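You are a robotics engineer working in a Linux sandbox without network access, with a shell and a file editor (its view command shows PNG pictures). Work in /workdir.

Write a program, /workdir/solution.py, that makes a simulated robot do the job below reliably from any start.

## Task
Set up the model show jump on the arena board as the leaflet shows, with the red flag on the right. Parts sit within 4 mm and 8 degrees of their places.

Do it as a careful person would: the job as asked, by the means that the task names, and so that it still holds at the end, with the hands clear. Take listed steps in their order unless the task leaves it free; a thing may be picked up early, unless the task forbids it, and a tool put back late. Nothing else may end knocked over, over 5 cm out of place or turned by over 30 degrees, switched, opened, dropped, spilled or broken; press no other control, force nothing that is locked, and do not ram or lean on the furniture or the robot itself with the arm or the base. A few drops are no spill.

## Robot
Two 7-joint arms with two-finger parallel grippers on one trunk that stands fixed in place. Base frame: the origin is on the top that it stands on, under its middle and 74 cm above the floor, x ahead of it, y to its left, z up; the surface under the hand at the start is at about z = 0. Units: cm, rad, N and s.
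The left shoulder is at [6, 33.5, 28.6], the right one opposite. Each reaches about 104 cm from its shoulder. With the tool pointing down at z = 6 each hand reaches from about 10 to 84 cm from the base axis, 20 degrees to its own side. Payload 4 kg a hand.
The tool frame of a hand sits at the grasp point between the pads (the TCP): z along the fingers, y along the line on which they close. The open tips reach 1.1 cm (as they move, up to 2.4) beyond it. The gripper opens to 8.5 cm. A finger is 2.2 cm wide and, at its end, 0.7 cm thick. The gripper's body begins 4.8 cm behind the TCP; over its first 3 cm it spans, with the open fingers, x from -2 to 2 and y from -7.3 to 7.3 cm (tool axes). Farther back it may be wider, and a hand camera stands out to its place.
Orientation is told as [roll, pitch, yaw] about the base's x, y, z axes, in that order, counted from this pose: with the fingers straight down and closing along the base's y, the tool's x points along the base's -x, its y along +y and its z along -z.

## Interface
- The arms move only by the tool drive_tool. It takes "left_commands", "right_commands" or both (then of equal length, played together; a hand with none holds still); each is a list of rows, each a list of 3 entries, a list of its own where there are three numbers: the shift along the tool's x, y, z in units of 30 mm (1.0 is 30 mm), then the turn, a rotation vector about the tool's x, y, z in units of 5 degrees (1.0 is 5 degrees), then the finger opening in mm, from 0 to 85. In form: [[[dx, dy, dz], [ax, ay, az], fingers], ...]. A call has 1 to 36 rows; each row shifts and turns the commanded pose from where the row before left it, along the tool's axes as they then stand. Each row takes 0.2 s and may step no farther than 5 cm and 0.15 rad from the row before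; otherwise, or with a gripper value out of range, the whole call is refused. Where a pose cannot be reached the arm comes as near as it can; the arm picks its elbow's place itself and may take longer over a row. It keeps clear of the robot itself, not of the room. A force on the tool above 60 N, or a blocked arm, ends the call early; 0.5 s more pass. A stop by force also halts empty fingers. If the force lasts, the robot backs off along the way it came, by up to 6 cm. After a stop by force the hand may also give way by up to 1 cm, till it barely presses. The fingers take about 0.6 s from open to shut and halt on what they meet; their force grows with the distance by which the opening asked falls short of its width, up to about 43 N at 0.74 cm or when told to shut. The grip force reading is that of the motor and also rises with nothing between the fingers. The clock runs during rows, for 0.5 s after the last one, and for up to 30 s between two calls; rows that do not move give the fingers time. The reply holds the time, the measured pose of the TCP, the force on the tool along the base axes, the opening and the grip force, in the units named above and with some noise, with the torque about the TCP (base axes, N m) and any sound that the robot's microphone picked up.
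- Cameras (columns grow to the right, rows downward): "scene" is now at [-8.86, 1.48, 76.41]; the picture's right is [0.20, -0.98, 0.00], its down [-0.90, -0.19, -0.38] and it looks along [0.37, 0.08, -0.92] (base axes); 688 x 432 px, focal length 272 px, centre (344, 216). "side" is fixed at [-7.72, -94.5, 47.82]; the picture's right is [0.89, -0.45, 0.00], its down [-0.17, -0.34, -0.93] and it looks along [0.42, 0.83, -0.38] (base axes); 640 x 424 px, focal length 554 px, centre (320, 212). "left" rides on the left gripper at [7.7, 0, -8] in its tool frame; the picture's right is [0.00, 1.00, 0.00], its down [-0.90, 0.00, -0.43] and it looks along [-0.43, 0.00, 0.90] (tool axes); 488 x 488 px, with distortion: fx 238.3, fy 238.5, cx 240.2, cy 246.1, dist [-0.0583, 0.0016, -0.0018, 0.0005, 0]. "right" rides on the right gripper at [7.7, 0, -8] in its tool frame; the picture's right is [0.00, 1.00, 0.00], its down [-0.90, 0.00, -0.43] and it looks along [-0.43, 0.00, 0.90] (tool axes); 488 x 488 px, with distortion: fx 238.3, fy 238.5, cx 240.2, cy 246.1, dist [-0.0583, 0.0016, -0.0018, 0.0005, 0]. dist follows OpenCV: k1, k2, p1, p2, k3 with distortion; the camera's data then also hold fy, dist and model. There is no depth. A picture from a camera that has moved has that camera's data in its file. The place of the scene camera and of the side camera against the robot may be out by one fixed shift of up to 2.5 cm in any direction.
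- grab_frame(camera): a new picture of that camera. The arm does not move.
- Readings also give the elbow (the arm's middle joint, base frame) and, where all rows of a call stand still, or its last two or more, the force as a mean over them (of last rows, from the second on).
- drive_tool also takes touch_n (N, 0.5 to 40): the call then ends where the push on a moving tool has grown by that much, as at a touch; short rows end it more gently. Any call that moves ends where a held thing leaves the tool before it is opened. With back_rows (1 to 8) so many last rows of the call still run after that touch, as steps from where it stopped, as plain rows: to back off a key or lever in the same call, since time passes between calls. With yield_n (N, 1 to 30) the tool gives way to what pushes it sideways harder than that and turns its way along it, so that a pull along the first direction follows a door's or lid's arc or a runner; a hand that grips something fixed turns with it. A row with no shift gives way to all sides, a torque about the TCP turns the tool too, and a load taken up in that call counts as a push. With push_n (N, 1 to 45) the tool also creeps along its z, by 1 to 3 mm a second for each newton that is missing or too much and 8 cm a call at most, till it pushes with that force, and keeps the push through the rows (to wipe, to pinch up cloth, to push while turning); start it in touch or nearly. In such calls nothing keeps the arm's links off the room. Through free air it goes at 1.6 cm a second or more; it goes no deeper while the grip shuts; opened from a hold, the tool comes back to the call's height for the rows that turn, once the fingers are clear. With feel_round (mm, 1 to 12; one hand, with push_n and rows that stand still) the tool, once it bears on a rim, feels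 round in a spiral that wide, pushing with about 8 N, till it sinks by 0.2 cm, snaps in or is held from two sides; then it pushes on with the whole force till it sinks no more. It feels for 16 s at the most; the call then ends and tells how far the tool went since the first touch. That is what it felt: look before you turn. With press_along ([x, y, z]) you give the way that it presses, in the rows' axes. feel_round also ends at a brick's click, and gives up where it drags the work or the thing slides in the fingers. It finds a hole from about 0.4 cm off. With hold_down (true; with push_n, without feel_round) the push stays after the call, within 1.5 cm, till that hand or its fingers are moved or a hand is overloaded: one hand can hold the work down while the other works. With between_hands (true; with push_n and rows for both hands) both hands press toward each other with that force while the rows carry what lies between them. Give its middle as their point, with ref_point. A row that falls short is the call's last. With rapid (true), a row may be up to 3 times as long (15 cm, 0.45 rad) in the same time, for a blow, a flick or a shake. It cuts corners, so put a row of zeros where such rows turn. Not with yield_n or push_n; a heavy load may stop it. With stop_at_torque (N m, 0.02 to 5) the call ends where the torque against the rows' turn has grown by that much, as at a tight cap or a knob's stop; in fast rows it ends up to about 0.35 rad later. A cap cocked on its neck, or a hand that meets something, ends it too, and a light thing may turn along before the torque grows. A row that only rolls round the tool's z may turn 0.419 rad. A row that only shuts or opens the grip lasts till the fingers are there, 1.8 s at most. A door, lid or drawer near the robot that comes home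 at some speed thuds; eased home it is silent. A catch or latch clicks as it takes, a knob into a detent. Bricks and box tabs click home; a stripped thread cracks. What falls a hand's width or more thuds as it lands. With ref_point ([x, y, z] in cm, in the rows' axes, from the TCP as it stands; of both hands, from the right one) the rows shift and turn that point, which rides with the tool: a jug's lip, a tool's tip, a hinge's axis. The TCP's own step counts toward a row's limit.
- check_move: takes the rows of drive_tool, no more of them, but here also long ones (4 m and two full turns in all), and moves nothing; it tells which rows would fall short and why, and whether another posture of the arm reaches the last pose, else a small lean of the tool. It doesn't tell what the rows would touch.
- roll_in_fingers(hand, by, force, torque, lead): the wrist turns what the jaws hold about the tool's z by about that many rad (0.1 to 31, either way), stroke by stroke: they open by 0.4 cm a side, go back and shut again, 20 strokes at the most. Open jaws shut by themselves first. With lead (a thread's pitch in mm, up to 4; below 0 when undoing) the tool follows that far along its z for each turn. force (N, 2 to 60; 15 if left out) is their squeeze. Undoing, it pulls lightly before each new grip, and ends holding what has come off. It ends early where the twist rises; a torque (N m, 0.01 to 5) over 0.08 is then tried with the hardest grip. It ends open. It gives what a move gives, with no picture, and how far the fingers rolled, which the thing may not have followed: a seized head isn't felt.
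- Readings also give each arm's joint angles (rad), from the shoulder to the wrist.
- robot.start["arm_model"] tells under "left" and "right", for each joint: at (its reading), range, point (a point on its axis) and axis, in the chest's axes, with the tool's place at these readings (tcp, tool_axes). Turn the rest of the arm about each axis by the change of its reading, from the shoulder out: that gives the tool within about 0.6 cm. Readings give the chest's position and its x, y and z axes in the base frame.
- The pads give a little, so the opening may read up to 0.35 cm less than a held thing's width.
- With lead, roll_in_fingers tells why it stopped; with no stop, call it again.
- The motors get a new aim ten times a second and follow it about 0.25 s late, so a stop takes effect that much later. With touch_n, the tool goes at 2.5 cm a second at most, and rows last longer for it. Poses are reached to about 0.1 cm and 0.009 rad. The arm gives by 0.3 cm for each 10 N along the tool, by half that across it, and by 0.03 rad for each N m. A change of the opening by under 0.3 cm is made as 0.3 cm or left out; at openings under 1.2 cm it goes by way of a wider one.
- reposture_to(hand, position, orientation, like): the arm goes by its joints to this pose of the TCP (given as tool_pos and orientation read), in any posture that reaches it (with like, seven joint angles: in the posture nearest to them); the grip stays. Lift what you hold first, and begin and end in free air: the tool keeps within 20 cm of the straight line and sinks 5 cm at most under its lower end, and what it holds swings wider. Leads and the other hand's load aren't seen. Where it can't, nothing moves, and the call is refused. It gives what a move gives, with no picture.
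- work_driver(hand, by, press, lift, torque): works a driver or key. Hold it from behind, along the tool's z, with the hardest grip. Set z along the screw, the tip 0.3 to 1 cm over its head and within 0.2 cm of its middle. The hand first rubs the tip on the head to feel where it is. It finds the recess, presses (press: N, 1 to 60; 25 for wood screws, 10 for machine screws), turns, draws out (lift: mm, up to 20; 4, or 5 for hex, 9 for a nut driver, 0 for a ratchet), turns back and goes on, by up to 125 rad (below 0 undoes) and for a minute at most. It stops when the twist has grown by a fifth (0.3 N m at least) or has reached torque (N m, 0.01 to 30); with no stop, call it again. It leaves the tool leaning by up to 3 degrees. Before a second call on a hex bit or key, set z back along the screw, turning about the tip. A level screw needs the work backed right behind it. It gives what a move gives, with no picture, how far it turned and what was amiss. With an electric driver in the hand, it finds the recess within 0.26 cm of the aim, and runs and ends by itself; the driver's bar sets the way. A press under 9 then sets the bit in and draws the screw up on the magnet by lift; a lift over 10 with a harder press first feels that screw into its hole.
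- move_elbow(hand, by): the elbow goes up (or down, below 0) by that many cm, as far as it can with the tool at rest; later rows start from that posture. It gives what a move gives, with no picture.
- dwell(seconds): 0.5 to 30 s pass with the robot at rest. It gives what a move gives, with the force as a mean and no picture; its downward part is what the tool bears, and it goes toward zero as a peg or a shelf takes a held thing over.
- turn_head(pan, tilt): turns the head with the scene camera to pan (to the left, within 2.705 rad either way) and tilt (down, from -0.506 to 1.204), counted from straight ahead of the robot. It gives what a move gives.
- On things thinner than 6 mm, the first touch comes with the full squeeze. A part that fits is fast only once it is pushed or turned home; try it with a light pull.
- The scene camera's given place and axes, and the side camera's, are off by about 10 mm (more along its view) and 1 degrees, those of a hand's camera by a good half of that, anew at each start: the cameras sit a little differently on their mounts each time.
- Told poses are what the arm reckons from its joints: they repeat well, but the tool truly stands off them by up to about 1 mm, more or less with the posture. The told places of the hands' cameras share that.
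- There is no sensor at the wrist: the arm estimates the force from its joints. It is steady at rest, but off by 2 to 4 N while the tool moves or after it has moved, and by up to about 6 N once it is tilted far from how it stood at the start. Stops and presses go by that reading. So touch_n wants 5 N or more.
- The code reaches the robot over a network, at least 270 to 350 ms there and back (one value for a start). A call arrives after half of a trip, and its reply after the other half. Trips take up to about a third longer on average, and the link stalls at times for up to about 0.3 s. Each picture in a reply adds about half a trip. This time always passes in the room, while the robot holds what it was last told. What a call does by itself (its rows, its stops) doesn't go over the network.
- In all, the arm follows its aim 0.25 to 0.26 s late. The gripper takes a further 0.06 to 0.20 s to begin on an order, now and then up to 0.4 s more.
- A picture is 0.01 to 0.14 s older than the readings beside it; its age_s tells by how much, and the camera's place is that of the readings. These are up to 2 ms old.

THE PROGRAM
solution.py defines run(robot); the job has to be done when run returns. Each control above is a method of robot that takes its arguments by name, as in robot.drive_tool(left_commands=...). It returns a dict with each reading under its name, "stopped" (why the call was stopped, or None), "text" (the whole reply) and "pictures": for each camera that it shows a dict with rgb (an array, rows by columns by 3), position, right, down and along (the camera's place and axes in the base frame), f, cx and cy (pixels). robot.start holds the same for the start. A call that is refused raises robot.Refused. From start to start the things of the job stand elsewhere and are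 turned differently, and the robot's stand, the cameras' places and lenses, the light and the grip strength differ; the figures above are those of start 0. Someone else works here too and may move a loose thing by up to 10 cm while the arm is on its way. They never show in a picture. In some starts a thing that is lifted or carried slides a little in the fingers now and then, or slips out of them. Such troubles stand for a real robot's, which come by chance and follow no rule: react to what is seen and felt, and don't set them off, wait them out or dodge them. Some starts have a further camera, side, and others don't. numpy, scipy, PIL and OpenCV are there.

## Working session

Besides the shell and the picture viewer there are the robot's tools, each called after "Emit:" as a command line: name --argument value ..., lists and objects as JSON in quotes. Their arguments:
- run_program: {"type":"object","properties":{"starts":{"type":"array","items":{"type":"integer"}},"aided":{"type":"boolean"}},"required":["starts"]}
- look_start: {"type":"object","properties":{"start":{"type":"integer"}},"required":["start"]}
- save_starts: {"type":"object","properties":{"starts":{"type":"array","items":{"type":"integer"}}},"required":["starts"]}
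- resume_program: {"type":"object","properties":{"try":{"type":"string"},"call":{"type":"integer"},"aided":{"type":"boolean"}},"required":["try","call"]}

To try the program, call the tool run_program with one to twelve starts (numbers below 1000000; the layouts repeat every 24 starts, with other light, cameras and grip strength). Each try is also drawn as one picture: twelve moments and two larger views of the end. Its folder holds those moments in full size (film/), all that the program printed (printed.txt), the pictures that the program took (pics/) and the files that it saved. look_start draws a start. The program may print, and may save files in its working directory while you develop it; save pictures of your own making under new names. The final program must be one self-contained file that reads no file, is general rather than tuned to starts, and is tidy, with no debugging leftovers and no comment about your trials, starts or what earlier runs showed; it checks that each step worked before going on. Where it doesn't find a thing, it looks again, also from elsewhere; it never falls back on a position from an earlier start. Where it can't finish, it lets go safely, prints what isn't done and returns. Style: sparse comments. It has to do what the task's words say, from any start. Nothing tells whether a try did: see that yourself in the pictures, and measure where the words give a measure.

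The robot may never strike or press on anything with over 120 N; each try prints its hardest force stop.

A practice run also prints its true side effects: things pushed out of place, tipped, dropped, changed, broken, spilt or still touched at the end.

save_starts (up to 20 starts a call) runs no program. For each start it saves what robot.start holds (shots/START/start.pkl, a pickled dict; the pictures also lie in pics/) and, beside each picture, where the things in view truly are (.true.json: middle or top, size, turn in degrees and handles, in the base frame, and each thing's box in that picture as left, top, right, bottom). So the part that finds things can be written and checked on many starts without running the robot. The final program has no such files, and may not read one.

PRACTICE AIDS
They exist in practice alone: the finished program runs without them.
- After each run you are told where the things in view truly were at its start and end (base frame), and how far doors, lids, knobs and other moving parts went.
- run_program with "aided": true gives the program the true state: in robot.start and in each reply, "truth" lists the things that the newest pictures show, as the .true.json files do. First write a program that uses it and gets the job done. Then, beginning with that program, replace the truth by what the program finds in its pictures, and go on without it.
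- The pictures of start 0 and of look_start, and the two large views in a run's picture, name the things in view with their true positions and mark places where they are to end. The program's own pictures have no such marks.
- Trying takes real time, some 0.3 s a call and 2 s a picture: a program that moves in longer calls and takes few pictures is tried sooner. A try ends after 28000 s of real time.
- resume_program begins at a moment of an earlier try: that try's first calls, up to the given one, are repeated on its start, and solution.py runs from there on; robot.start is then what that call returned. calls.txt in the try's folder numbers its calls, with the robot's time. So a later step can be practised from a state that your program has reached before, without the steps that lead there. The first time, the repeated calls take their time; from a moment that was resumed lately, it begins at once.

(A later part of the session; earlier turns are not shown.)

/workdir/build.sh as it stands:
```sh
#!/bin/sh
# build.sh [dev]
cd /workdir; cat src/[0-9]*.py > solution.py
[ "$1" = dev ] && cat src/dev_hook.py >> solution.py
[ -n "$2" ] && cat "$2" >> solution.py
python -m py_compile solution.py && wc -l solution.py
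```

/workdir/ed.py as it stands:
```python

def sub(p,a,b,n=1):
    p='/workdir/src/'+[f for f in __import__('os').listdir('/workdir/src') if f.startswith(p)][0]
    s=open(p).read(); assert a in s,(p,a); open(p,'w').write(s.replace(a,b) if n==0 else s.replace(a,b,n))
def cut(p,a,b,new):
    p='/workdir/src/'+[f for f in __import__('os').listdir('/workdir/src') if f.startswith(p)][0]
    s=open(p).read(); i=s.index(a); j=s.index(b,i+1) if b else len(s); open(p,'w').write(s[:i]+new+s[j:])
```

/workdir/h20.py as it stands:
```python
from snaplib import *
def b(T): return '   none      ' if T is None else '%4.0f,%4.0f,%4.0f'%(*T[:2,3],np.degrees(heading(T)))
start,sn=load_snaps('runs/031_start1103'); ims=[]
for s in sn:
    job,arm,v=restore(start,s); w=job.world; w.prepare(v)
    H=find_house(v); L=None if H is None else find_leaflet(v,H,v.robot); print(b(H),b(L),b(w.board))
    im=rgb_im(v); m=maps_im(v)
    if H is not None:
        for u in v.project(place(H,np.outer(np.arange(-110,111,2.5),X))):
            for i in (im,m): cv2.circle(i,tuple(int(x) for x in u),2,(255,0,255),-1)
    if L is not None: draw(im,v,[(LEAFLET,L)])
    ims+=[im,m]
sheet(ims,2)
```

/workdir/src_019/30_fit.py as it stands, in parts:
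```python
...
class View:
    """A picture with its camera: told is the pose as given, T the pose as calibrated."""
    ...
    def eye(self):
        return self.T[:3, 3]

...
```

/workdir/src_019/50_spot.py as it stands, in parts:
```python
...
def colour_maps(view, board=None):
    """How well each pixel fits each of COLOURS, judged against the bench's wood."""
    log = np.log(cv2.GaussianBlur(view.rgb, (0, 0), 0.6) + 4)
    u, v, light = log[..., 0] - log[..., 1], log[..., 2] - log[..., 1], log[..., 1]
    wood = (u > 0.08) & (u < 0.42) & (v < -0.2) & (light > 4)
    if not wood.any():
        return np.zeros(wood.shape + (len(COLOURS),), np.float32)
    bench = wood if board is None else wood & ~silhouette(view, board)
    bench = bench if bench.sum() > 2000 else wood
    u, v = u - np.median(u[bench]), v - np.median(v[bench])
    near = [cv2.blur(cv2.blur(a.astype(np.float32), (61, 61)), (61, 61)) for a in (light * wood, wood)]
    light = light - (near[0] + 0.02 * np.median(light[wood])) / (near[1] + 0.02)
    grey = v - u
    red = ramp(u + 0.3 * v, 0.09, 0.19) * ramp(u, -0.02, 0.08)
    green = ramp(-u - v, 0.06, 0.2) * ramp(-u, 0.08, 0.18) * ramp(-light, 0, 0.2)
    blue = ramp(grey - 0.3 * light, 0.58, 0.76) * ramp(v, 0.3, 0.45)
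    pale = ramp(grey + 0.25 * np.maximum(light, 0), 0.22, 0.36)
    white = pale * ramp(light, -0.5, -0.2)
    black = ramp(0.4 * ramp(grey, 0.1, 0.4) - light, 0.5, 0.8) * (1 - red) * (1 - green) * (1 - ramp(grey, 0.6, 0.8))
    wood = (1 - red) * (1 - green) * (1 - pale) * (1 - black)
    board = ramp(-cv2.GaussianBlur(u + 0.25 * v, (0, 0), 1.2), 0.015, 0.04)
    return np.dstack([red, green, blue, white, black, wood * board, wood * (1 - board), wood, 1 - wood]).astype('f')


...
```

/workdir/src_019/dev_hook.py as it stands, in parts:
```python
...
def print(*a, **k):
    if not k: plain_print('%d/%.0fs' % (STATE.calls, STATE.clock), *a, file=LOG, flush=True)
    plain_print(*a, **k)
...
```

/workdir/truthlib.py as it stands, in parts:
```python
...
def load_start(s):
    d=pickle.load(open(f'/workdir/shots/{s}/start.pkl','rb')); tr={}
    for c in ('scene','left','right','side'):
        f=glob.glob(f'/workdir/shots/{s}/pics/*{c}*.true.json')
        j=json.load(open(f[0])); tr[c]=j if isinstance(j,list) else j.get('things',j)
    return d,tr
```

```bash
cd /workdir && cat src/90_job.py
```

```text
# ---------------------------------------------------------------- the job

def vantage(target, azimuth, lean, height):
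    """The tool pose whose camera looks at a point from a height."""
    R = spin(Z * azimuth) @ spin(-Y * lean) @ DOWN
    along = R @ CAMERA_ALONG
    return pose(target + along * (height - target[2]) / along[2] - R @ CAMERA_AT, R)


def spot(T, cost=0.0, onward=None):
    """A place on the bare bench, as a goal; onward() tells the cost of going on from there."""
    return SimpleNamespace(kind=None, T=T, hover=4.0, cost=cost, onward=onward)


def persist(step, *arguments):
    for _ in range(2):
        try:
            return step(*arguments)
        except Trouble as trouble:
            print(f'Trying again: {trouble}.')
    return step(*arguments)


class Job:
    def __init__(self, robot):
        self.robot, self.world = robot, World()
        self.arms = [Arm(robot, name) for name in HANDS]
        self.scene_mount, self.margin = np.eye(4), 5.0
        self.busy, self.view, self.overview = None, None, None
        self.failed, self.unsure = [], []

    # ---- getting about and looking

    def other(self, arm):
        return self.arms[arm is self.arms[0]]

    def space(self, arm, but=(), high=False, parked=False):
        world, other = self.world, self.other(arm)
        body = other.rest.body if parked else other.body()
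        unknown = [k for k in STANDARD.values() if k in world.lacking() and not (arm.load and arm.load.kind is k)]
        floor = OVER_ALL_PARTS if high or unknown else OVER_LOW_PARTS
        return Space(arm.kin, world.things(but), world.fixtures(self.margin) + body.grown(1.2), floor)

    def choose_rest(self, arm):
        """A high, folded pose, as far round to the arm's own side as the house wall allows."""
        for azimuth in np.sign(arm.kin.shoulder[1]) * rad(np.arange(-40, 101, 10)):
            T = flat(*arm.kin.shoulder[:2], 50, azimuth) @ pose(26 * X, spin(Z * np.pi) @ DOWN)
            hand = hand_solid(8.5).at(T)
            if hand.gap(self.world.fixtures(self.margin), 2) >= 2 or not arm.rest:
                body = join([arm.kin.base, arm.kin.links(arm.kin.solve(T, 0)[0][0]), hand])
                arm.rest = SimpleNamespace(T=T, body=body)
            else:
                break

    def park(self, arm):
        if apart(arm.tool, arm.rest.T) > 2:
            arm.travel(arm.rest.T, self.space(arm, high=True))

    def use(self, arm):
        self.park(self.other(arm))
        self.busy = arm

    def look(self, arm=None):
        camera = arm.name if arm else 'scene'
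        view = View(self.robot.grab_frame(camera=camera)['pictures'][camera], arm.mount if arm else self.scene_mount)
        view.slop, view.tool = (0.0, arm.tool) if arm else (0.8, None)
        parts = [TRUNK] + [a.body() for a in self.arms if a is not arm]
        parts = [join(parts).grown(0.8)]
        if arm:
            parts += [(arm.kin.base + arm.kin.links(arm.q)).grown(0.5), (finger_solid(arm.width).grown(0.2) + PALM).at(arm.tool)]
            parts += [arm.load.kind.solid.at(arm.tool @ arm.hold).grown(0.25)] if arm.load else []
        view.robot = join(parts)
        self.view = view
        return view

    def vantages(self, arm, target, points):
        """Tool poses to look at a target from, each with its lean and the points that it would show."""
        fixed = join([TRUNK, self.other(arm).rest.body, arm.kin.base] + [s.grown(-0.1) for s in self.world.placed()])
        start = CHANCE.uniform(0, 0.5)
        for azimuth, lean, height in itertools.product(start + rad(np.arange(0, 360, 30)), rad([0, 20, -20, 35]), (32, 38)):
            T = vantage(target, azimuth, lean, height)
            if stretch(arm.kin, T) < 1:
                eye = place(T, CAMERA_AT)
                shows = unit(points - eye) @ T[:3, :3] @ CAMERA_ALONG > np.cos(rad(40))
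                shows[shows] = ~(fixed + (finger_solid(8.5) + PALM).at(T)).hides(eye, points[shows] + unit(eye - points[shows]))
                cost = abs(lean) + 0.03 * (height - 32) + reaching_back(arm.kin, T)
                yield SimpleNamespace(arm=arm, T=T, target=target, shows=shows, cost=cost)

    def look_from(self, options):
        """Goes to the first of the vantages that can be reached and takes a picture."""
        spaces = {arm: self.space(arm, high=True, parked=True) for arm in self.arms}
        for option in options:
            arm, space = option.arm, spaces[option.arm]
            hand = hand_solid(8.5).at(option.T)
            if lowest(hand) < OVER_ALL_PARTS + 1 or hand.gap(space.things, 3) < 3 or hand.gap(space.column, 1) < 1:
                continue
            if any(cost < 0.8 for _, cost in space.postures(option.T[None])):
                self.use(arm)
                arm.opening = 8.5
                try:
                    arm.travel(option.T, self.space(arm, high=True))
                except Trouble:
                    continue
                return self.look(arm)

    def look_at(self, target, points):
        """A picture of the first point with as many of the others as may be."""
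        options = [v for arm in self.arms for v in self.vantages(arm, target, points) if v.shows[0]]
        most = max([v.shows.sum() for v in options], default=1)
        options.sort(key=lambda v: v.cost + 0.3 * (v.arm is not self.busy) - 2 * v.shows.sum() / most + CHANCE.uniform(0, 0.2))
        return self.look_from(options)

    # ---- finding things

    def survey(self):
        world = self.world
        pan, tilt = self.robot.start['head pan, tilt']
        for by in (0, 0.5, -0.5, 0):
            if by or self.view:
                self.robot.turn_head(pan=pan + by, tilt=tilt)
            if world.leaflet is None or world.board is None:
                world.see_room(self.look())
                world.board = find_board(self.view, self.view.robot, 1.5) if world.board is None else world.board
            if not by and world.leaflet is not None and world.board is not None:
                break
        if world.board is None:
            raise Trouble("the board wasn't found")
        for arm in self.arms:
            self.choose_rest(arm)
        views = [view for arm in self.arms for view in persist(self.calibrate, arm)]
        persist(self.park, self.busy)
        self.calibrate_scene(self.look())
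        self.margin = 1.2
        for arm in self.arms:
            self.choose_rest(arm)
        for view in views + [self.overview]:
            world.observe(view)
        persist(self.search, lambda: not world.lacking(), world.board[:3, 3])

    def calibrate(self, arm):
        """Finds how the hand's camera truly sits, from pictures of the board from several sides."""
        world = self.world
        points = place(world.board, BOARD.shape.points[::8])
        options = [v for x in (-7, 7) for v in self.vantages(arm, place(world.board, (x, 0, BOARD_TOP)), points)]
        views, boards = [], []
        for _ in range(8):
            def cost(v):
                turns_from = [angle(v.T, view.tool) for view in views]
                if not views:
                    return 2 * v.cost - 3 * v.shows.mean() + 0.1 * angle(v.T, arm.tool)
                same_end = np.linalg.norm(v.target - views[-1].on_level(views[-1].centre, BOARD_TOP)) < 7
                return 2 * v.cost - 3 * v.shows.mean() + 2 * max(1.1 - min(turns_from), 0) + 0.1 * turns_from[-1] + same_end
            options.sort(key=cost)
            view = self.look_from(options)
            if view is None:
                break
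            options = [v for v in options if angle(v.T, view.tool) > 0.1]
            world.prepare(view)
            T = find_board(view, view.robot, 0.7, world.board)
            if T is not None:
                views.append(view)
                boards.append(T)
            if len(views) == 4:
                break
        if len(views) < 3:
            raise Trouble(f"the {arm.name} camera didn't see the board")
        arm.mount, world.board = fit_mount(views, boards)
        return views

    def calibrate_scene(self, view):
        world = self.world
        world.prepare(view)
        T = find_board(view, view.robot, 1.5, world.board)
        if T is not None:
            self.scene_mount = fit_mount([view], [T], world.board)[0]
        world.see_room(view)
        self.overview = view

    def search(self, found, near, radius=np.inf):
        """Looks over the bench, outward from a point, till found() or till all of it has been seen."""
        world = self.world
        while not found():
            points = world.unseen[world.on_bench(world.unseen) & (np.linalg.norm(world.unseen - near, axis=1) < radius)]
            if not len(points):
                return False
            bare = colour_at(self.overview, points[:, None] + bench_grid(1, 3.6), 'wood').mean(1) > 0.97
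            points = points[np.argsort(np.linalg.norm(points - near, axis=1) + 50 * bare * (radius == np.inf))]
            close = points[np.linalg.norm(points - points[0], axis=1) < 32]
            view = self.look_at((points[0] + close.mean(0)) / 2, close + 2 * Z)
            if view:
                world.observe(view)
            world.unseen = world.unseen[np.linalg.norm(world.unseen - points[0], axis=1) > (1 if view else 8)]
        return True

    def look_over_all(self):
        self.park(self.busy)
        self.overview = self.look()
        self.world.observe(self.overview)

    def examine(self, thing):
        """Pins down a part that may lie anyhow, from several sides; forgets it if the pictures don't bear it out."""
        world, kind, middle = self.world, thing.kind, thing.middle
        known = world.placed() + [t.solid for t in world.loose if t is not thing and not (t.doubt or t.rough)]
        blocks = join(known + [BOARD.solid.at(world.board)])
        points = np.vstack([place(thing.T, kind.corners), middle + (0.3 * kind.radius + 1) * Z])
        options = [v for arm in self.arms for v in self.vantages(arm, middle, points) if v.shows.mean() > 0.4]
        views, found = [], None

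        def cost(v):
            sight = unit(place(v.T, CAMERA_AT) - middle)
            alike = max((sight @ unit(view.eye - middle) for view in views), default=0)
            return (0.5 * v.cost + 0.5 * (v.arm is not self.busy) + 0.1 * angle(v.T, v.arm.tool)
                    - 2 * v.shows.mean() + 8 * max(alike - 0.8, 0))

        while len(views) < 5 and not (found and found.lead > 0.4):
            view = self.look_from(sorted(options, key=cost))
            if view is None:
                break
            world.prepare(view, known)
            views.append(view)
            if len(views) > 2:
                T, edges, lead = triangulate(views, kind, thing.T, (thing.view or view).eye, blocks)
                if sum(e > 0.5 and looks_right(v, kind, T, 0.25, e) for v, e in zip(views, edges)) > 1:
                    found = Thing(kind, T, 0.2, views[edges.argmax()], lead)
        world.remove(thing)
        if found:
            world.loose.append(found)
        else:
            world.lose(kind, middle)

    def find(self, kind):
        """All the loose parts of a kind: a missing one is looked for where it was lost, then everywhere."""
        world = self.world

        def found():
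            return kind not in world.lacking()

        near = world.lost.get(kind, world.board[:3, 3])
        for again in range(6):
            if again in (3, 5):
                self.look_over_all()
            self.search(found, near, 18 if again < 3 else np.inf)
            for thing in sorted(world.loose, key=lambda t: t.doubt):
                if thing.kind is kind and (thing.rough or thing.doubt and kind in world.fallen):
                    self.examine(thing)
            if found():
                return [t for t in world.loose if t.kind is kind and not t.doubt]
            world.fallen.add(kind)
            world.lose(kind, near, 16 if again < 2 else np.inf)
        raise Unfound(f"a {kind.name} wasn't found")

    # ---- bringing a part to its place

    def reluctance(self, arm, tool, thing=None):
        failures = sum(a is arm and apart(T, tool) < 1.5 and angle(T, tool) < 0.3 for a, T in self.failed)
        cost = 2.5 * failures if failures < 3 else np.inf
        if thing is None:
            return cost
        there = apart(backed_off(tool), arm.tool) < 2 and angle(tool, arm.tool) < 0.15
        leaning = 0.3 < thing.T[2, 2] < 0.9
        return cost + 0.4 * (arm is not self.busy) + 0.1 * angle(tool, arm.tool) - 0.7 * there - 3 * leaning

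    def plan(self, things, goals, limit=np.inf, gone=()):
        spaces = {(arm, thing): self.space(arm, [thing, *gone], parked=True) for arm in self.arms for thing in things}
        return best_plan(self.arms, things, goals, lambda *key: spaces[key], self.reluctance, limit)

    def free_spots(self, kind, R):
        """Poses on bare bench for a part turned by R, well within reach."""
        world, spots = self.world, []
        around = world.things() + world.fixtures(self.margin + 3)
        grid = bench_grid(4, 62)
        reach = np.array([np.linalg.norm(grid[:, :2] - arm.kin.shoulder[:2], axis=1) for arm in self.arms])
        for p in grid[np.argsort(np.maximum(np.abs(reach - 46).max(0), 8) + 0.1 * np.abs(reach - 46).min(0))]:
            if any(np.linalg.norm(p[:2] - T[:2, 3]) < 7 for T in spots):
                continue
            for yaw in rad(np.arange(0, 360, 45)):
                T = flat(*p, yaw) @ kind.resting(R, 0.0)
                solid = kind.solid.at(T)
                ground = solid.grown(2).corners().reshape(-1, 3) * [1, 1, 0]
                if solid.gap(around, 5) >= 4.5 and colour_at(self.overview, ground, 'wood').mean() > 0.8:
                    spots.append(T)
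            if len(spots) >= 20:
                break
        return spots

    def hemmed_in(self, kind, T):
        """Whether the jump, built as far as it will be at a part's turn, would keep both hands from it."""
        world = self.world
        before = world.slots[:max(i for i, s in enumerate(world.slots) if s.kind is kind)]
        jump = join([BOARD.solid] + [s.kind.solid.at(s.at).grown(0.5) for s in before]).at(world.board)
        spaces = [Space(arm.kin, jump, world.fixtures(self.margin), 0) for arm in self.arms]
        return jump.gap(kind.solid.at(T), 15) < 15 and not within_grasp(spaces, kind, T)

    def moving_aside(self, thing):
        spots = self.free_spots(thing.kind, thing.kind.nearest_rest(thing.T))
        return self.plan([thing], [spot(T) for T in spots if not self.hemmed_in(thing.kind, T)], gone=[thing.slot])

    def uncovering(self, thing):
        """A plan to lift a part off the jump again, where that is what keeps the hands from a fallen one."""
        def within_reach(gone):
            return within_grasp([self.space(arm, [thing, *gone], parked=True) for arm in self.arms], thing.kind, thing.T)

        gone = [s for s in self.world.slots if s.filled and s.lifts < 2 and s.kind in (PLANTER, *POLE.values(), *FLAG.values())]
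< truncated lines 306-348 >
...nce(arm, tool):
                continue
            self.failed.append((arm, tool))
            self.use(arm)
            arm.opening = 0.0
            arm.travel(backed_off(tool), self.space(arm), [tool, shifted(tool, shift)])
            thing.rough, thing.view = True, None
            if not arm.move(backed_off(tool, 0.6), 0.5, touch_n=9) and arm.move(shifted(tool, -0.5 * Z), 0.12, touch_n=5):
                start = arm.tool
                arm.move(shifted(arm.aim, shift - 0.1 * Z), 0.4, touch_n=14)
                thing.T = shifted(thing.T, (arm.tool - start)[:3, 3] * [1, 1, 0])
            clear = shifted(arm.aim, 0.5 * Z)
            arm.drive([clear] + line(clear, backed_off(clear), 1.5))
            return True
        return False

    def approach(self, slots):
        """Brings a hand over a part and looks, till the plan rests on a close, fresh picture."""
        world, kind = self.world, slots[0].kind
        for _ in range(10):
            things = self.find(kind)
            plan = self.choose(things, slots)
            if plan is None and any(map(self.drag_clear, things)):
                continue
            plan = plan or first(map(self.uncovering, things))
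            if plan is None:
                for thing in things:
                    world.mistrust(thing)
                raise Trouble(f'no way to take the {kind.name}')
            arm, thing, tool = plan.arm, plan.thing, plan.grasp.tool
            if thing.rough:
                self.examine(thing)
                continue
            if (thing.view is self.view and self.view.tool is arm.tool and apart(arm.tool, backed_off(tool)) < 2.5
                    and angle(arm.tool, tool) < 0.2):
                if thing.lead > 0.2:
                    return plan
                world.observe(self.look_at(thing.middle, thing.middle[None]) or self.look(arm))
                continue
            self.use(arm)
            arm.opening = max(plan.opening, 5.0)
            try:
                arm.travel(backed_off(tool), self.space(arm), [tool] + lift_poses(tool))
            except Trouble:
                self.failed.append((arm, tool))
                continue
            if thing.slot:
                return plan
            thing.error = max(thing.error, 0.3)
            world.observe(self.look(arm))
            if thing.view is not self.view and thing in world.loose:
                self.failed.append((arm, tool))
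                world.mistrust(thing)
                self.find(thing.kind)
        raise Trouble(f"the {kind.name} wasn't seen well enough to take")

    def study(self, arm, thing, hold):
        """How a gripped part sits in the fingers, or None if it isn't there; notes its likeness unless it is hidden."""
        view, others = self.look(arm), self.world.things([thing])
        thing.likeness = thing.kind.shape
        if hidden(thing.kind, arm.tool, hold, others) > 0.45:
            return hold
        hold, fit = fit_hold(view, arm, hold, [thing.kind.shape], gripper(arm) + others)
        if fit > 0.35:
            thing.likeness = likeness(view, thing.kind, arm.tool @ hold, gripper(arm) + others)
            return hold

    def take(self, plan):
        arm, thing, grasp = plan.arm, plan.thing, plan.grasp
        arm.opening, hold = plan.opening, None
        arm.drive(line(arm.aim, backed_off(grasp.tool), 1) + [backed_off(grasp.tool)] * 2)
        if not arm.move(grasp.tool, 0.45, touch_n=9):
            arm.set_fingers(grasp.width - 0.8)
            off = inv(arm.tool) @ grasp.tool
            if abs(arm.width - grasp.width) < 0.25:
                hold = pose(off[:3, 3] * [1, 0, 1], spin(rotvec(off[:3, :3]) * Y)) @ grasp.hold
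                hold = hold if thing.slot else self.study(arm, thing, hold)
        if hold is None:
            arm.set_fingers(plan.opening)
            arm.move(backed_off(grasp.tool))
            self.failed.append((arm, grasp.tool))
            thing.view, thing.error = None, 1.0
            raise Trouble(f'the fingers missed the {thing.kind.name}')
        self.world.remove(thing)
        arm.load, arm.hold = thing, hold
        up, back = (T @ inv(grasp.tool) @ arm.aim for T in lift_poses(grasp.tool))
        arm.drive(line(arm.aim, up, 0.5) + [up] + line(up, back, 1.5))
        if thing.slot:
            self.study(arm, thing, hold)

    def let_go(self, arm):
        arm.move(shifted(arm.aim, 0.05 * Z))
        arm.load = None
        arm.set_fingers(arm.width + 0.8)
        clear = backed_off(arm.aim, 2)
        arm.drive(line(arm.aim, clear, 0.7) + line(clear, backed_off(arm.aim), 1.7))

    def lower(self, arm, tool, entry):
        """Lowers the load toward a tool pose till it touches, slowly where it enters and lands."""
        foot = place(arm.hold, arm.load.kind.foot)
        if angle(arm.tool, tool) < min(rad(0.8), 0.04 / np.linalg.norm(foot - foot.mean(0), axis=1).max()):
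            tool = shifted(arm.tool, place(tool, foot.mean(0)) - place(arm.tool, foot.mean(0)))
        aim = tool @ inv(arm.tool) @ arm.aim
        heights = [(arm.aim - aim)[2, 3]]
        while heights[-1] > -1.0:
            heights.append(heights[-1] - (0.12 if heights[-1] < 0.5 or abs(heights[-1] - entry) < 0.6 else 0.35))
        poses = [shifted(aim, height * Z) for height in heights]
        arm.drive(line(arm.aim, poses[0], 0.5) + poses, touch_n=6)

    def bring(self, arm, tool, hover):
        arm.travel(shifted(tool, hover * Z), self.space(arm), [tool])

    def put_down(self, arm, T):
        for _ in range(2):
            tool = T @ inv(arm.hold)
            self.bring(arm, tool, 4.0)
            with suppress(Trouble):
                self.check_hold(arm, self.look(arm))
            if angle(tool, T @ inv(arm.hold)) < rad(3):
                break
        self.lower(arm, T @ inv(arm.hold), 0.0)
        kind = arm.load.kind
        self.world.loose.append(Thing(kind, shifted(T, -lowest(kind.solid.at(T)) * Z), 0.5, rough=T[2, 2] < 0.9))
        self.let_go(arm)
        self.world.observe(self.look(arm))

    def check_hold(self, arm, view):
        things = self.world.things()
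        hold, fit = see_load(view, arm, things)
        covered = hidden(arm.load.kind, arm.tool, arm.hold, things)
        if fit > 0.42 and covered < 0.7:
            arm.hold = hold
        elif fit < 0.38 and covered < 0.25:
            raise Trouble(f"the {arm.load.kind.name} wasn't made out in the fingers")

    def sight_slot(self, plan, landed=False):
        """The tool pose that would seat the load, from one picture of both it and the board.

        Close over a post the camera may see none of the board; then the last sighting on the way down holds.
        """
        arm, goal, view = plan.arm, plan.goal, self.look(plan.arm)
        with suppress(Trouble if landed else ()):
            self.check_hold(arm, view)
        view.robot += goal.kind.solid.at(arm.tool @ arm.hold).grown(0.15)
        board = self.world.see_board(view, goal.at[:3, 3] + goal.entry * Z)
        plan.board = plan.board if board is None else board
        if plan.board is None:
            raise Trouble("the board wasn't where it had been")
        return plan.board @ goal.at @ plan.turn @ inv(arm.hold)

    def poise(self, plan, tool):
        """Brings the load just over its slot, looking till it stands right; gives the tool pose that would seat it."""
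        arm, goal, kind = plan.arm, plan.goal, plan.goal.kind
        for _ in range(4):
            over = shifted(tool, (goal.entry + 0.9) * Z)
            rise = lowest(kind.solid.at(over @ arm.hold)) - lowest(kind.solid.at(arm.tool @ arm.hold))
            up, across = shifted(arm.aim, max(rise, 0) * Z), shifted(over, max(-rise, 0) * Z)
            slid = unlike(kind, arm.hold, plan.grasp.hold, 0.3)
            if slid and setting(self.space(arm), kind, arm, tool @ arm.hold, goal.entry) == np.inf:
                arm.move(up, 0.5)
                raise Trouble(f'the {kind.name} has slid too far in the fingers')
            met = arm.drive(line(arm.aim, up, 0.5) + line(up, across, 1.0) + line(across, over, 0.7), touch_n=9)
            before, tool = tool, self.sight_slot(plan)
            if not met and not unlike(kind, before @ arm.hold, tool @ arm.hold, 0.4):
                return tool
        raise Trouble(f"the {kind.name} didn't come to rest over its place")

    def standing_off(self, arm, tool):
        """How far the load's foot is above the seat that a tool pose gives it, and how far beside it."""
        foot = place(arm.hold, arm.load.kind.foot)
        off = place(arm.tool, foot) - place(tool, foot)
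        return min(off[:, 2].max(), off[:, 2].mean() + 0.15), np.linalg.norm(off[:, :2].mean(0))

    def seat(self, plan, tool, attempt):
        """Lowers the poised load, pressing or feeling it in where it sticks; tells whether it is home, and the new aim."""
        arm, goal = plan.arm, plan.goal
        home = min(0.45, 0.55 * goal.entry)
        aside = spin(2.4 * attempt * Z) @ X * 0.04 * np.sqrt(max(attempt - 1, 0))
        self.lower(arm, shifted(tool, aside), goal.entry)
        tool = self.sight_slot(plan, landed=True)
        above, beside = self.standing_off(arm, tool)
        entered = above < goal.entry - 0.45
        if above > home and goal.kind not in POLE.values() and (entered or attempt and goal.kind not in STANDARD.values()):
            feel = {} if entered else {'feel_round': 2}
            arm.drive([arm.aim] * 4, push_n=9, press_along=(-arm.aim[2, :3]).tolist(), **feel)
            tool = self.sight_slot(plan, landed=True)
            above, beside = self.standing_off(arm, tool)
        threaded = above < goal.entry - 3 and beside < 1
        return threaded or above < home and beside < 0.35, tool

    def fit_in(self, plan):
        """Puts the load in its slot. One that lands on the rim is lifted and aimed anew."""
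        arm, goal, world = plan.arm, plan.goal, self.world
        tool = world.board @ goal.at @ plan.turn @ inv(arm.hold)
        for _ in range(3):
            self.bring(arm, tool, goal.hover)
            self.unsure = [goal] + [s for s in world.slots if s.filled]
            before, tool = tool, self.sight_slot(plan)
            if apart(before, tool) < 1.5:
                break
        tool = self.poise(plan, tool)
        for attempt in range(7):
            home, tool = self.seat(plan, tool, attempt)
            if home:
                self.let_go(arm)
                goal.filled, self.unsure = True, []
                self.inspect([goal], self.look(arm))
                return
            tool = self.poise(plan, tool)
        raise Trouble(f"{goal.name} didn't go home")

    def inspect(self, slots, view=None):
        """Checks in pictures whether slots are filled; tells whether all is as believed, and corrects what isn't."""
        world, open_, against = self.world, list(slots), dict.fromkeys(slots, 0)
        for _ in range(3 + len(slots) // 3):
            if not open_:
                break
            points = np.array([place(s.at, s.kind.middle * [1, 1, 2] + 0.7 * Z) for s in open_])
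            focus = (points[0] + points.mean(0)) / 2
            view = view or self.look_at(place(world.board, focus), place(world.board, points))
            board = view and world.see_board(view, focus, anew=True)
            for s in list(open_) if board is not None else []:
                there = world.see_slot(view, board, s)
                against[s] = 0 if there == s.filled else against[s] + (there is not None)
                if there == s.filled or against[s] > 1:
                    open_.remove(s)
            open_, view = open_[1:] + open_[:1], None
        wrong = [s for s in slots if against[s]]
        for s in wrong:
            s.filled = not s.filled
            if not s.filled:
                world.fallen.add(s.kind)
                world.lose(s.kind, place(world.board, s.at[:3, 3]))
        return not wrong

    def set_aside(self, arm):
        """Puts the load on bare bench, with the tips as low as they can go."""
        kind = arm.load.kind
        space, spots = self.space(arm), self.free_spots(kind, kind.nearest_rest(arm.tool @ arm.hold))
        for lift, T in itertools.product((0, 0.4, 1.0), spots):
            T = shifted(T, lift * Z)
            if not self.reluctance(arm, T @ inv(arm.hold)) and setting(space, kind, arm, T, 4.0) < np.inf:
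                return self.put_down(arm, T)
        raise Trouble(f'there is no spot to put the {kind.name} down')

    def recover(self):
        """Empties the hands after a trouble, and checks what may have changed on the board."""
        for arm in self.arms:
            if arm.load and arm.width < arm.opening + 0.25:
                self.world.fallen.add(arm.load.kind)
                self.world.lose(arm.load.kind, arm.tool[:3, 3])
                if np.linalg.norm((arm.tool - self.world.board)[:2, 3]) < 25 + arm.load.kind.radius:
                    self.unsure = self.unsure or [s for s in self.world.slots if s.filled]
                arm.load = None
            elif arm.load:
                self.failed.append((arm, arm.bound_for))
                self.set_aside(arm)
        self.inspect(self.unsure)
        self.unsure = []

    def build(self):
        world, troubles = self.world, 0
        for _ in range(80):
            try:
                self.recover()
                slots = first([s for s in step if not s.filled] for step in world.steps)
                if slots is None:
                    if self.inspect(world.slots):
                        return
                    continue
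                plan = self.approach(slots)
                self.take(plan)
                if plan.goal.kind:
                    self.fit_in(plan)
                    troubles = 0
                else:
                    self.put_down(plan.arm, plan.goal.T @ plan.turn)
            except Unfound:
                if self.inspect(slots):
                    raise
            except Trouble as trouble:
                troubles += 1
                if troubles > 8:
                    raise
                print(f'Trying again: {trouble}.')

    def withdraw(self, arm):
        """Sets down whatever the hand still holds, and clears the bench."""
        try:
            if arm.load:
                arm.move(shifted(arm.aim, -lowest(arm.carried().at(arm.tool)) * Z), 0.3, touch_n=6)
                self.let_go(arm)
            if arm.rest:
                self.park(arm)
        except (Trouble, Halt) as trouble:
            print(f'While withdrawing: {trouble}.')


def run(robot):
    job = Job(robot)
    try:
        job.survey()
        job.build()
    except (Trouble, Halt) as trouble:
        print(f'Stopping: {trouble}.')
    for arm in job.arms:
        job.withdraw(arm)
    undone = [s.name for s in job.world.slots if not s.filled]
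    print('Not done: ' + ', '.join(undone) + '.' if undone else 'The jump is set up.')
```

```bash
cd /workdir && export OMP_NUM_THREADS=1 && ./build.sh dev && cat snaplib.py | head -80 && python h20.py && time python r5.py
```

```text
2504 solution.py
from truthlib import *
KINDS={k.name:k for k in KIT}
def run_dir(r): return sorted(glob.glob('/workdir/runs/%03d_*'%r))[0] if isinstance(r,int) else r
def load_snaps(r):
    out=[]; f=open(run_dir(r)+'/snaps.pkl','rb'); start=pickle.load(f)
    while True:
        try: out.append(pickle.load(f))
        except Exception: break
    return start,out
class Stub:
    class Refused(Exception): pass
    def __init__(s,start,sn): s.start=start; s.sn=sn
    def grab_frame(s,camera):
        pic=dict(s.sn['pic']); pic['rgb']=cv2.imdecode(pic['rgb'],-1); return {'pictures':{camera:pic}}
def restore(start,sn,mounts=None):
    job=Job(Stub(start,sn)); w=job.world
    w.board,w.house,w.leaflet,w.unseen=sn['board'],sn['house'],sn['leaflet'],sn['unseen']; w.stands=[Solid(*s) for s in sn['stands']]
    w.loose=[Thing(KINDS[k],T,e) for k,T,e,d in sn['loose']]
    for t,l in zip(w.loose,sn['loose']): t.doubt=l[3]
    for s in w.slots: s.filled=s.name in sn['filled']
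    w.fallen={KINDS[k] for k in sn['fallen']}; job.scene_mount=(mounts or sn)['scene_mount']; job.margin=sn['margin']
    for a in job.arms:
        d=sn['arms'][a.name]
        for k in ('tool','aim','q','width','opening','mount','hold'): setattr(a,k,d[k])
        if mounts: a.mount=mounts['arms'][a.name]['mount']
        a.load=d['load'] and Thing(KINDS[d['load']],np.eye(4),0)
        if w.house is not None: job.choose_rest(a)
        if sn['busy']==a.name: job.busy=a
    arm=None if sn['cam']=='scene' else job.arms[sn['cam']=='right']
    return job,arm,job.look(arm)
def truth_of(sn):
    return [(kind_of(t['name']),true_pose(t),t) for t in sn['truth'] or [] if kind_of(t['name']) and 'centre' in t]
def maps_im(v):
    pal=np.array([(0,0,255),(0,200,0),(255,0,0),(255,255,255),(0,0,0),(90,160,190),(60,120,170)],float)
    c=v.colours[...,:7]; im=(c@pal)/np.maximum(c.sum(2,keepdims=True),1)
    im[~v.clear]=im[~v.clear]*0.5+np.array([100,0,100])*0.5
    return im.astype(np.uint8)
def rgb_im(v): return v.rgb[...,::-1].astype(np.uint8).copy()
def fitsize(im,w,h):
    k=min(w/im.shape[1],h/im.shape[0]); r=cv2.resize(im,None,fx=k,fy=k,interpolation=cv2.INTER_AREA if k<1 else cv2.INTER_CUBIC)[:h,:w]
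    o=np.zeros((h,w,3),np.uint8); o[:r.shape[0],:r.shape[1]]=r; return o
def draw(im,v,items,col=(255,255,0)):
    for k,T in items:
        for u in shown_edges(v,k.shape,inv(v.T)@T,None)[1]: im[int(round(u[1])),int(round(u[0]))]=col
    return im
   none          none          none      
  60, -63,-136   62,  -3,-109   33,  14,-141
n mu mv | wall g10 g50 u50 u90 | bench g50 g80 u20 u50
[[ 0.11 -0.51  0.26  0.33 -0.2  -0.19 -0.19 -0.13 -0.16 -0.14]
 [ 0.17 -0.48  0.38  0.41 -0.2  -0.19 -0.11 -0.09 -0.    0.01]
 [ 0.23 -0.43  0.44  0.46 -0.19 -0.18 -0.07 -0.05  0.01  0.02]
 [ 0.27 -0.36  0.47  0.49 -0.17 -0.16 -0.04 -0.02  0.02  0.03]
 [ 0.32 -0.3   0.48  0.5  -0.15 -0.13  0.32  0.41  0.04  0.05]]
[[1103.      0.24   -0.41    0.26    0.33   -0.15   -0.13   -0.19    0.41   -0.16    0.05]
 [ 436.      0.32   -0.45    0.33    0.35   -0.15   -0.14    0.32    0.34   -0.15   -0.14]
 [  71.      0.25   -0.44    0.34    0.4    -0.17   -0.15   -0.14   -0.12    0.02    0.03]
 [ 311.      0.23   -0.44    0.36    0.39   -0.17   -0.16   -0.15   -0.13    0.04    0.05]
 [ 400.      0.27   -0.44    0.36    0.38   -0.16   -0.15   -0.15   -0.12    0.03    0.04]
 [ 327.      0.25   -0.39    0.38    0.42   -0.18   -0.16   -0.11   -0.08    0.01    0.03]
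 [  57.      0.26   -0.45    0.38    0.41   -0.17   -0.15   -0.1    -0.08    0.01    0.02]
 [ 266.      0.21   -0.41    0.38    0.41   -0.18   -0.17   -0.1    -0.08    0.01    0.02]]
[[1103.      0.24   -0.41    0.26    0.33   -0.15   -0.13   -0.19    0.41   -0.16    0.05]
 [ 436.      0.32   -0.45    0.33    0.35   -0.15   -0.14    0.32    0.34   -0.15   -0.14]
 [ 242.      0.22   -0.3     0.47    0.5    -0.2    -0.19   -0.02    0.     -0.01    0.  ]
 [ 437.      0.15   -0.37    0.47    0.49   -0.19   -0.18   -0.04   -0.01   -0.01    0.01]
 [  18.      0.24   -0.44    0.47    0.49   -0.2    -0.19   -0.04   -0.01   -0.      0.01]
 [   8.      0.23   -0.45    0.47    0.5    -0.2    -0.19   -0.04   -0.02   -0.01    0.01]]
real	0m6.651s
user	0m5.435s
sys	0m0.932s
```

View /workdir/v/a.png

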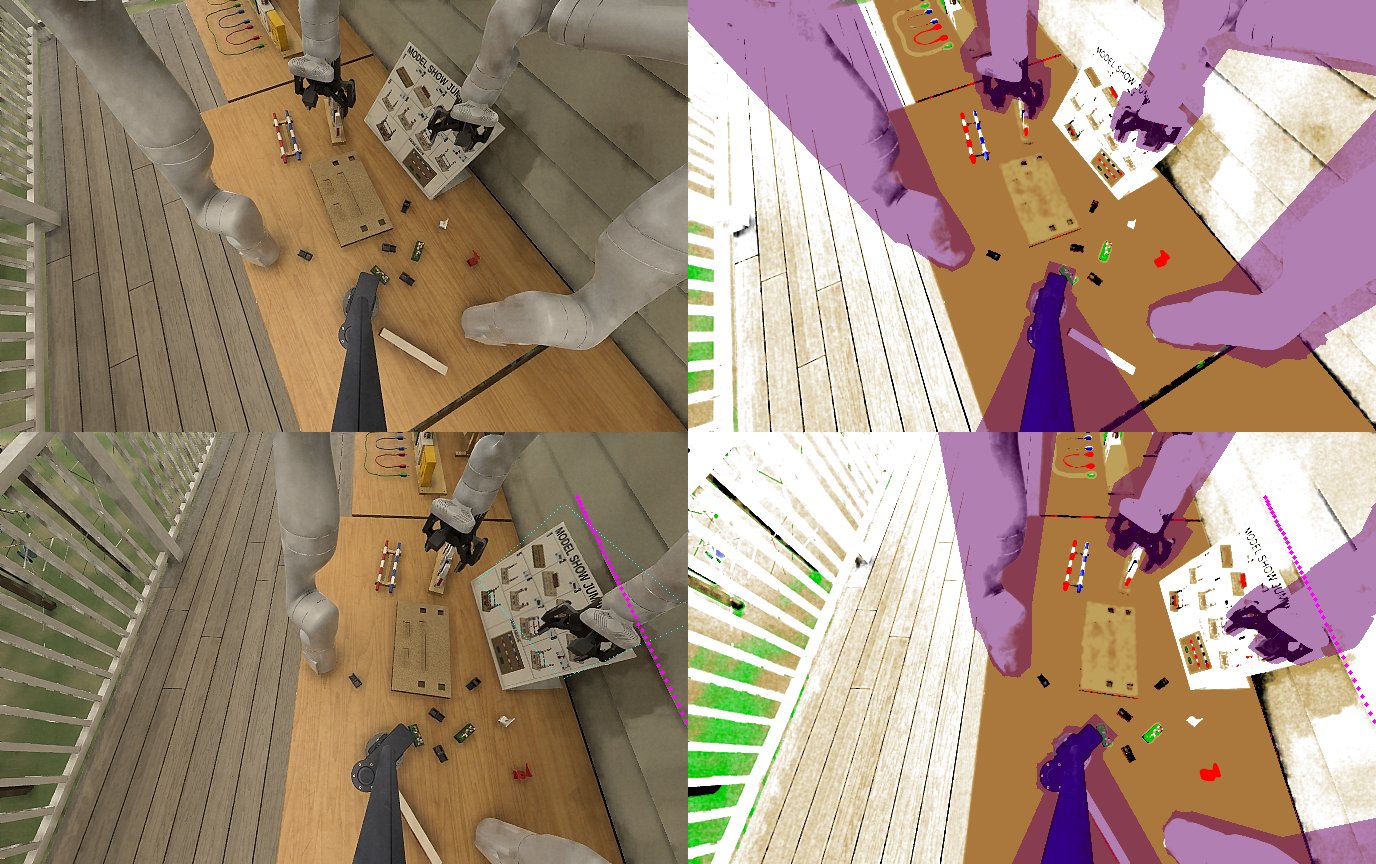

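```bash
cd /workdir && export OMP_NUM_THREADS=1 && cat > r6.py <<'E'
from r4 import *
rows=[]
for n in sorted(int(d) for d in os.listdir('shots')):
    st,tr=load_start(n)
    for cam in ('scene','left','right'):
        view=View(st['pictures'][cam],np.eye(4))
        log=np.log(cv2.GaussianBlur(view.rgb,(0,0),0.6)+4); u,v,light=log[...,0]-log[...,1],log[...,2]-log[...,1],log[...,1]
        wood=(u>0.08)&(u<0.42)&(v<-0.2)&(light>4)
        if wood.sum()<100: continue
        g=v-u; b=wood&(g<np.percentile(g[wood],15)+0.25)
        rows.append((n,cam=='scene',wood.mean(),b.sum()/wood.sum(),np.median(u[b])-np.median(u[wood]),np.median(v[b])-np.median(v[wood]),np.median(u[b]),np.median(v[b])))
a=np.array(rows,float)
for s in (1,0):
    b=a[a[:,1]==s]; print(np.percentile(b[:,2:],[0,5,25,50,75,95,100],axis=0).round(3)); print(b[np.argsort(b[:,5])[:6]].round(2))
E
python r6.py
```

```text
[[ 0.226  0.528  0.    -0.106  0.113 -0.536]
 [ 0.348  0.761  0.001 -0.033  0.168 -0.508]
 [ 0.385  0.878  0.002 -0.016  0.208 -0.459]
 [ 0.428  0.918  0.004 -0.01   0.231 -0.438]
 [ 0.492  0.936  0.006 -0.007  0.254 -0.404]
 [ 0.542  0.961  0.013 -0.004  0.285 -0.363]
 [ 0.647  1.     0.047  0.     0.358 -0.296]]
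[[1103.      1.      0.53    0.53    0.05   -0.11    0.28   -0.51]
 [ 436.      1.      0.65    0.55    0.04   -0.09    0.36   -0.54]
 [  71.      1.      0.51    0.67    0.03   -0.07    0.27   -0.51]
 [ 400.      1.      0.54    0.64    0.02   -0.06    0.29   -0.5 ]
 [ 311.      1.      0.48    0.69    0.02   -0.05    0.25   -0.49]
 [ 255.      1.      0.51    0.76    0.02   -0.04    0.29   -0.51]]
[[ 0.288  0.464  0.    -0.234  0.104 -0.542]
 [ 0.444  0.687  0.001 -0.057  0.16  -0.461]
 [ 0.539  0.838  0.003 -0.028  0.192 -0.417]
 [ 0.58   0.881  0.005 -0.017  0.215 -0.389]
 [ 0.616  0.913  0.009 -0.009  0.233 -0.357]
 [ 0.674  0.976  0.026 -0.002  0.266 -0.313]
 [ 0.739  1.     0.063  0.     0.357 -0.258]]
[[ 71.     0.     0.41   0.46   0.06  -0.23   0.18  -0.54]
 [266.     0.     0.59   0.61   0.06  -0.09   0.22  -0.42]
 [ 50.     0.     0.63   0.64   0.05  -0.09   0.22  -0.41]
 [327.     0.     0.55   0.67   0.04  -0.08   0.23  -0.41]
 [ 21.     0.     0.62   0.66   0.03  -0.08   0.25  -0.48]
 [ 21.     0.     0.6    0.66   0.03  -0.08   0.25  -0.47]]
```

```bash
cd /workdir && export OMP_NUM_THREADS=1 && python - <<'E'
from ed import *
sub('50',"""    bench = bench if bench.sum() > 2000 else wood
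""","""    bench = bench if bench.sum() > 2000 else wood
    bench = bench & (v - u < np.percentile((v - u)[bench], 15) + 0.25)
""")
E
./build.sh dev && python h20.py && time python r4.py
```

```text
2505 solution.py
  40, -41,-136   52,   3,-131    none      
  39, -40,-136   53,   4,-133   33,  14,-141
0 6 median [ 55. -94.  28.   5. -97.] max dev [2.5 1.  1.9 1.9 0.6] NONE [] odd [] B []
1 6 median [49. -3. -1. 23. -3.] max dev [4.  1.  1.7 3.5 1.7] NONE [] odd [] B []
2 12 median [ 56. -96.  29.  -1. -98.] max dev [5.2 2.  3.3 2.9 3.2] NONE [] odd [458] B []
3 6 median [ 54. -77.  22.  15. -70.] max dev [3.6 3.  2.8 2.6 2.3] NONE [] odd [] B []
4 5 median [52. 10. -2. 28.  9.] max dev [3.8 1.  1.9 2.  1.4] NONE [] odd [] B []
5 5 median [ 49.   8. -11.  23.  15.] max dev [4.3 2.  4.3 2.7 1. ] NONE [] odd [] B []
6 5 median [51. -8.  4. 21. 10.] max dev [2.8 1.  1.6 2.1 0.7] NONE [] odd [] B []
7 5 median [ 47.   6. -10.  20.   6.] max dev [2.  1.  2.4 2.7 0.8] NONE [] odd [] B []
8 5 median [ 57.   9. -14.  32.  13.] max dev [4.  2.  2.1 3.6 2.1] NONE [] odd [] B []
9 5 median [ 55.  75. -29.  -4.  82.] max dev [2.9 2.  2.  1.8 0.7] NONE [] odd [] B []
10 5 median [ 49.   2. -13.  20.   3.] max dev [4.4 1.  5.  3.  3.7] NONE [] odd [418] B [(418, (np.float64(5.123315276179916), np.float64(1.039713958174799)))]
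11 5 median [  48.  -99.   26.    6. -105.] max dev [3.2 2.  2.4 1.1 1.4] NONE [] odd [] B []
12 5 median [50. -1. -3. 27. -4.] max dev [1.1 2.  1.9 0.9 2.2] NONE [] odd [] B []
13 5 median [ 44. -11.   2.  19. -17.] max dev [3.2 3.  1.3 1.9 1.3] NONE [] odd [] B []
14 5 median [  49. -177.    3.  -21.  176.] max dev [4.4 2.  2.1 3.2 1.5] NONE [] odd [] B []
15 11 median [50.  3. -1. 24.  2.] max dev [5.1 3.  1.9 3.7 2.4] NONE [] odd [39] B []
16 6 median [49.  0. -4. 27.  2.] max dev [4.1 3.  1.6 3.9 2.7] NONE [] odd [] B []
17 6 median [51.  2. 12. 24.  5.] max dev [2.1 2.5 2.3 2.3 1.3] NONE [] odd [] B []
18 6 median [ 49. -89.  26.  -8. -81.] max dev [3.7 2.  3.2 3.2 2.3] NONE [] odd [] B []
19 6 median [ 51. 176.   0. -27. 179.] max dev [4.3 2.  2.8 3.5 1.3] NONE [] odd [] B []
20 6 median [ 53. 176.   9. -23.  -0.] max dev [  6.9   2.    1.7   4.6 179.8] NONE [] odd [20, 44, 68, 404, 428, 452] B []
21 6 median [50.  0. -9. 28. -2.] max dev [3.  1.  1.8 2.3 0.8] NONE [] odd [] B []
22 6 median [48.  0.  2. 24. -3.] max dev [3.7 0.5 2.8 2.8 0.7] NONE [] odd [] B []
23 14 median [ 47.   5. -10.  22.  11.] max dev [3.1 5.  2.3 2.  2.5] NONE [] odd [239] B []
real	1m59.658s
user	3m51.656s
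sys	0m2.931s
```

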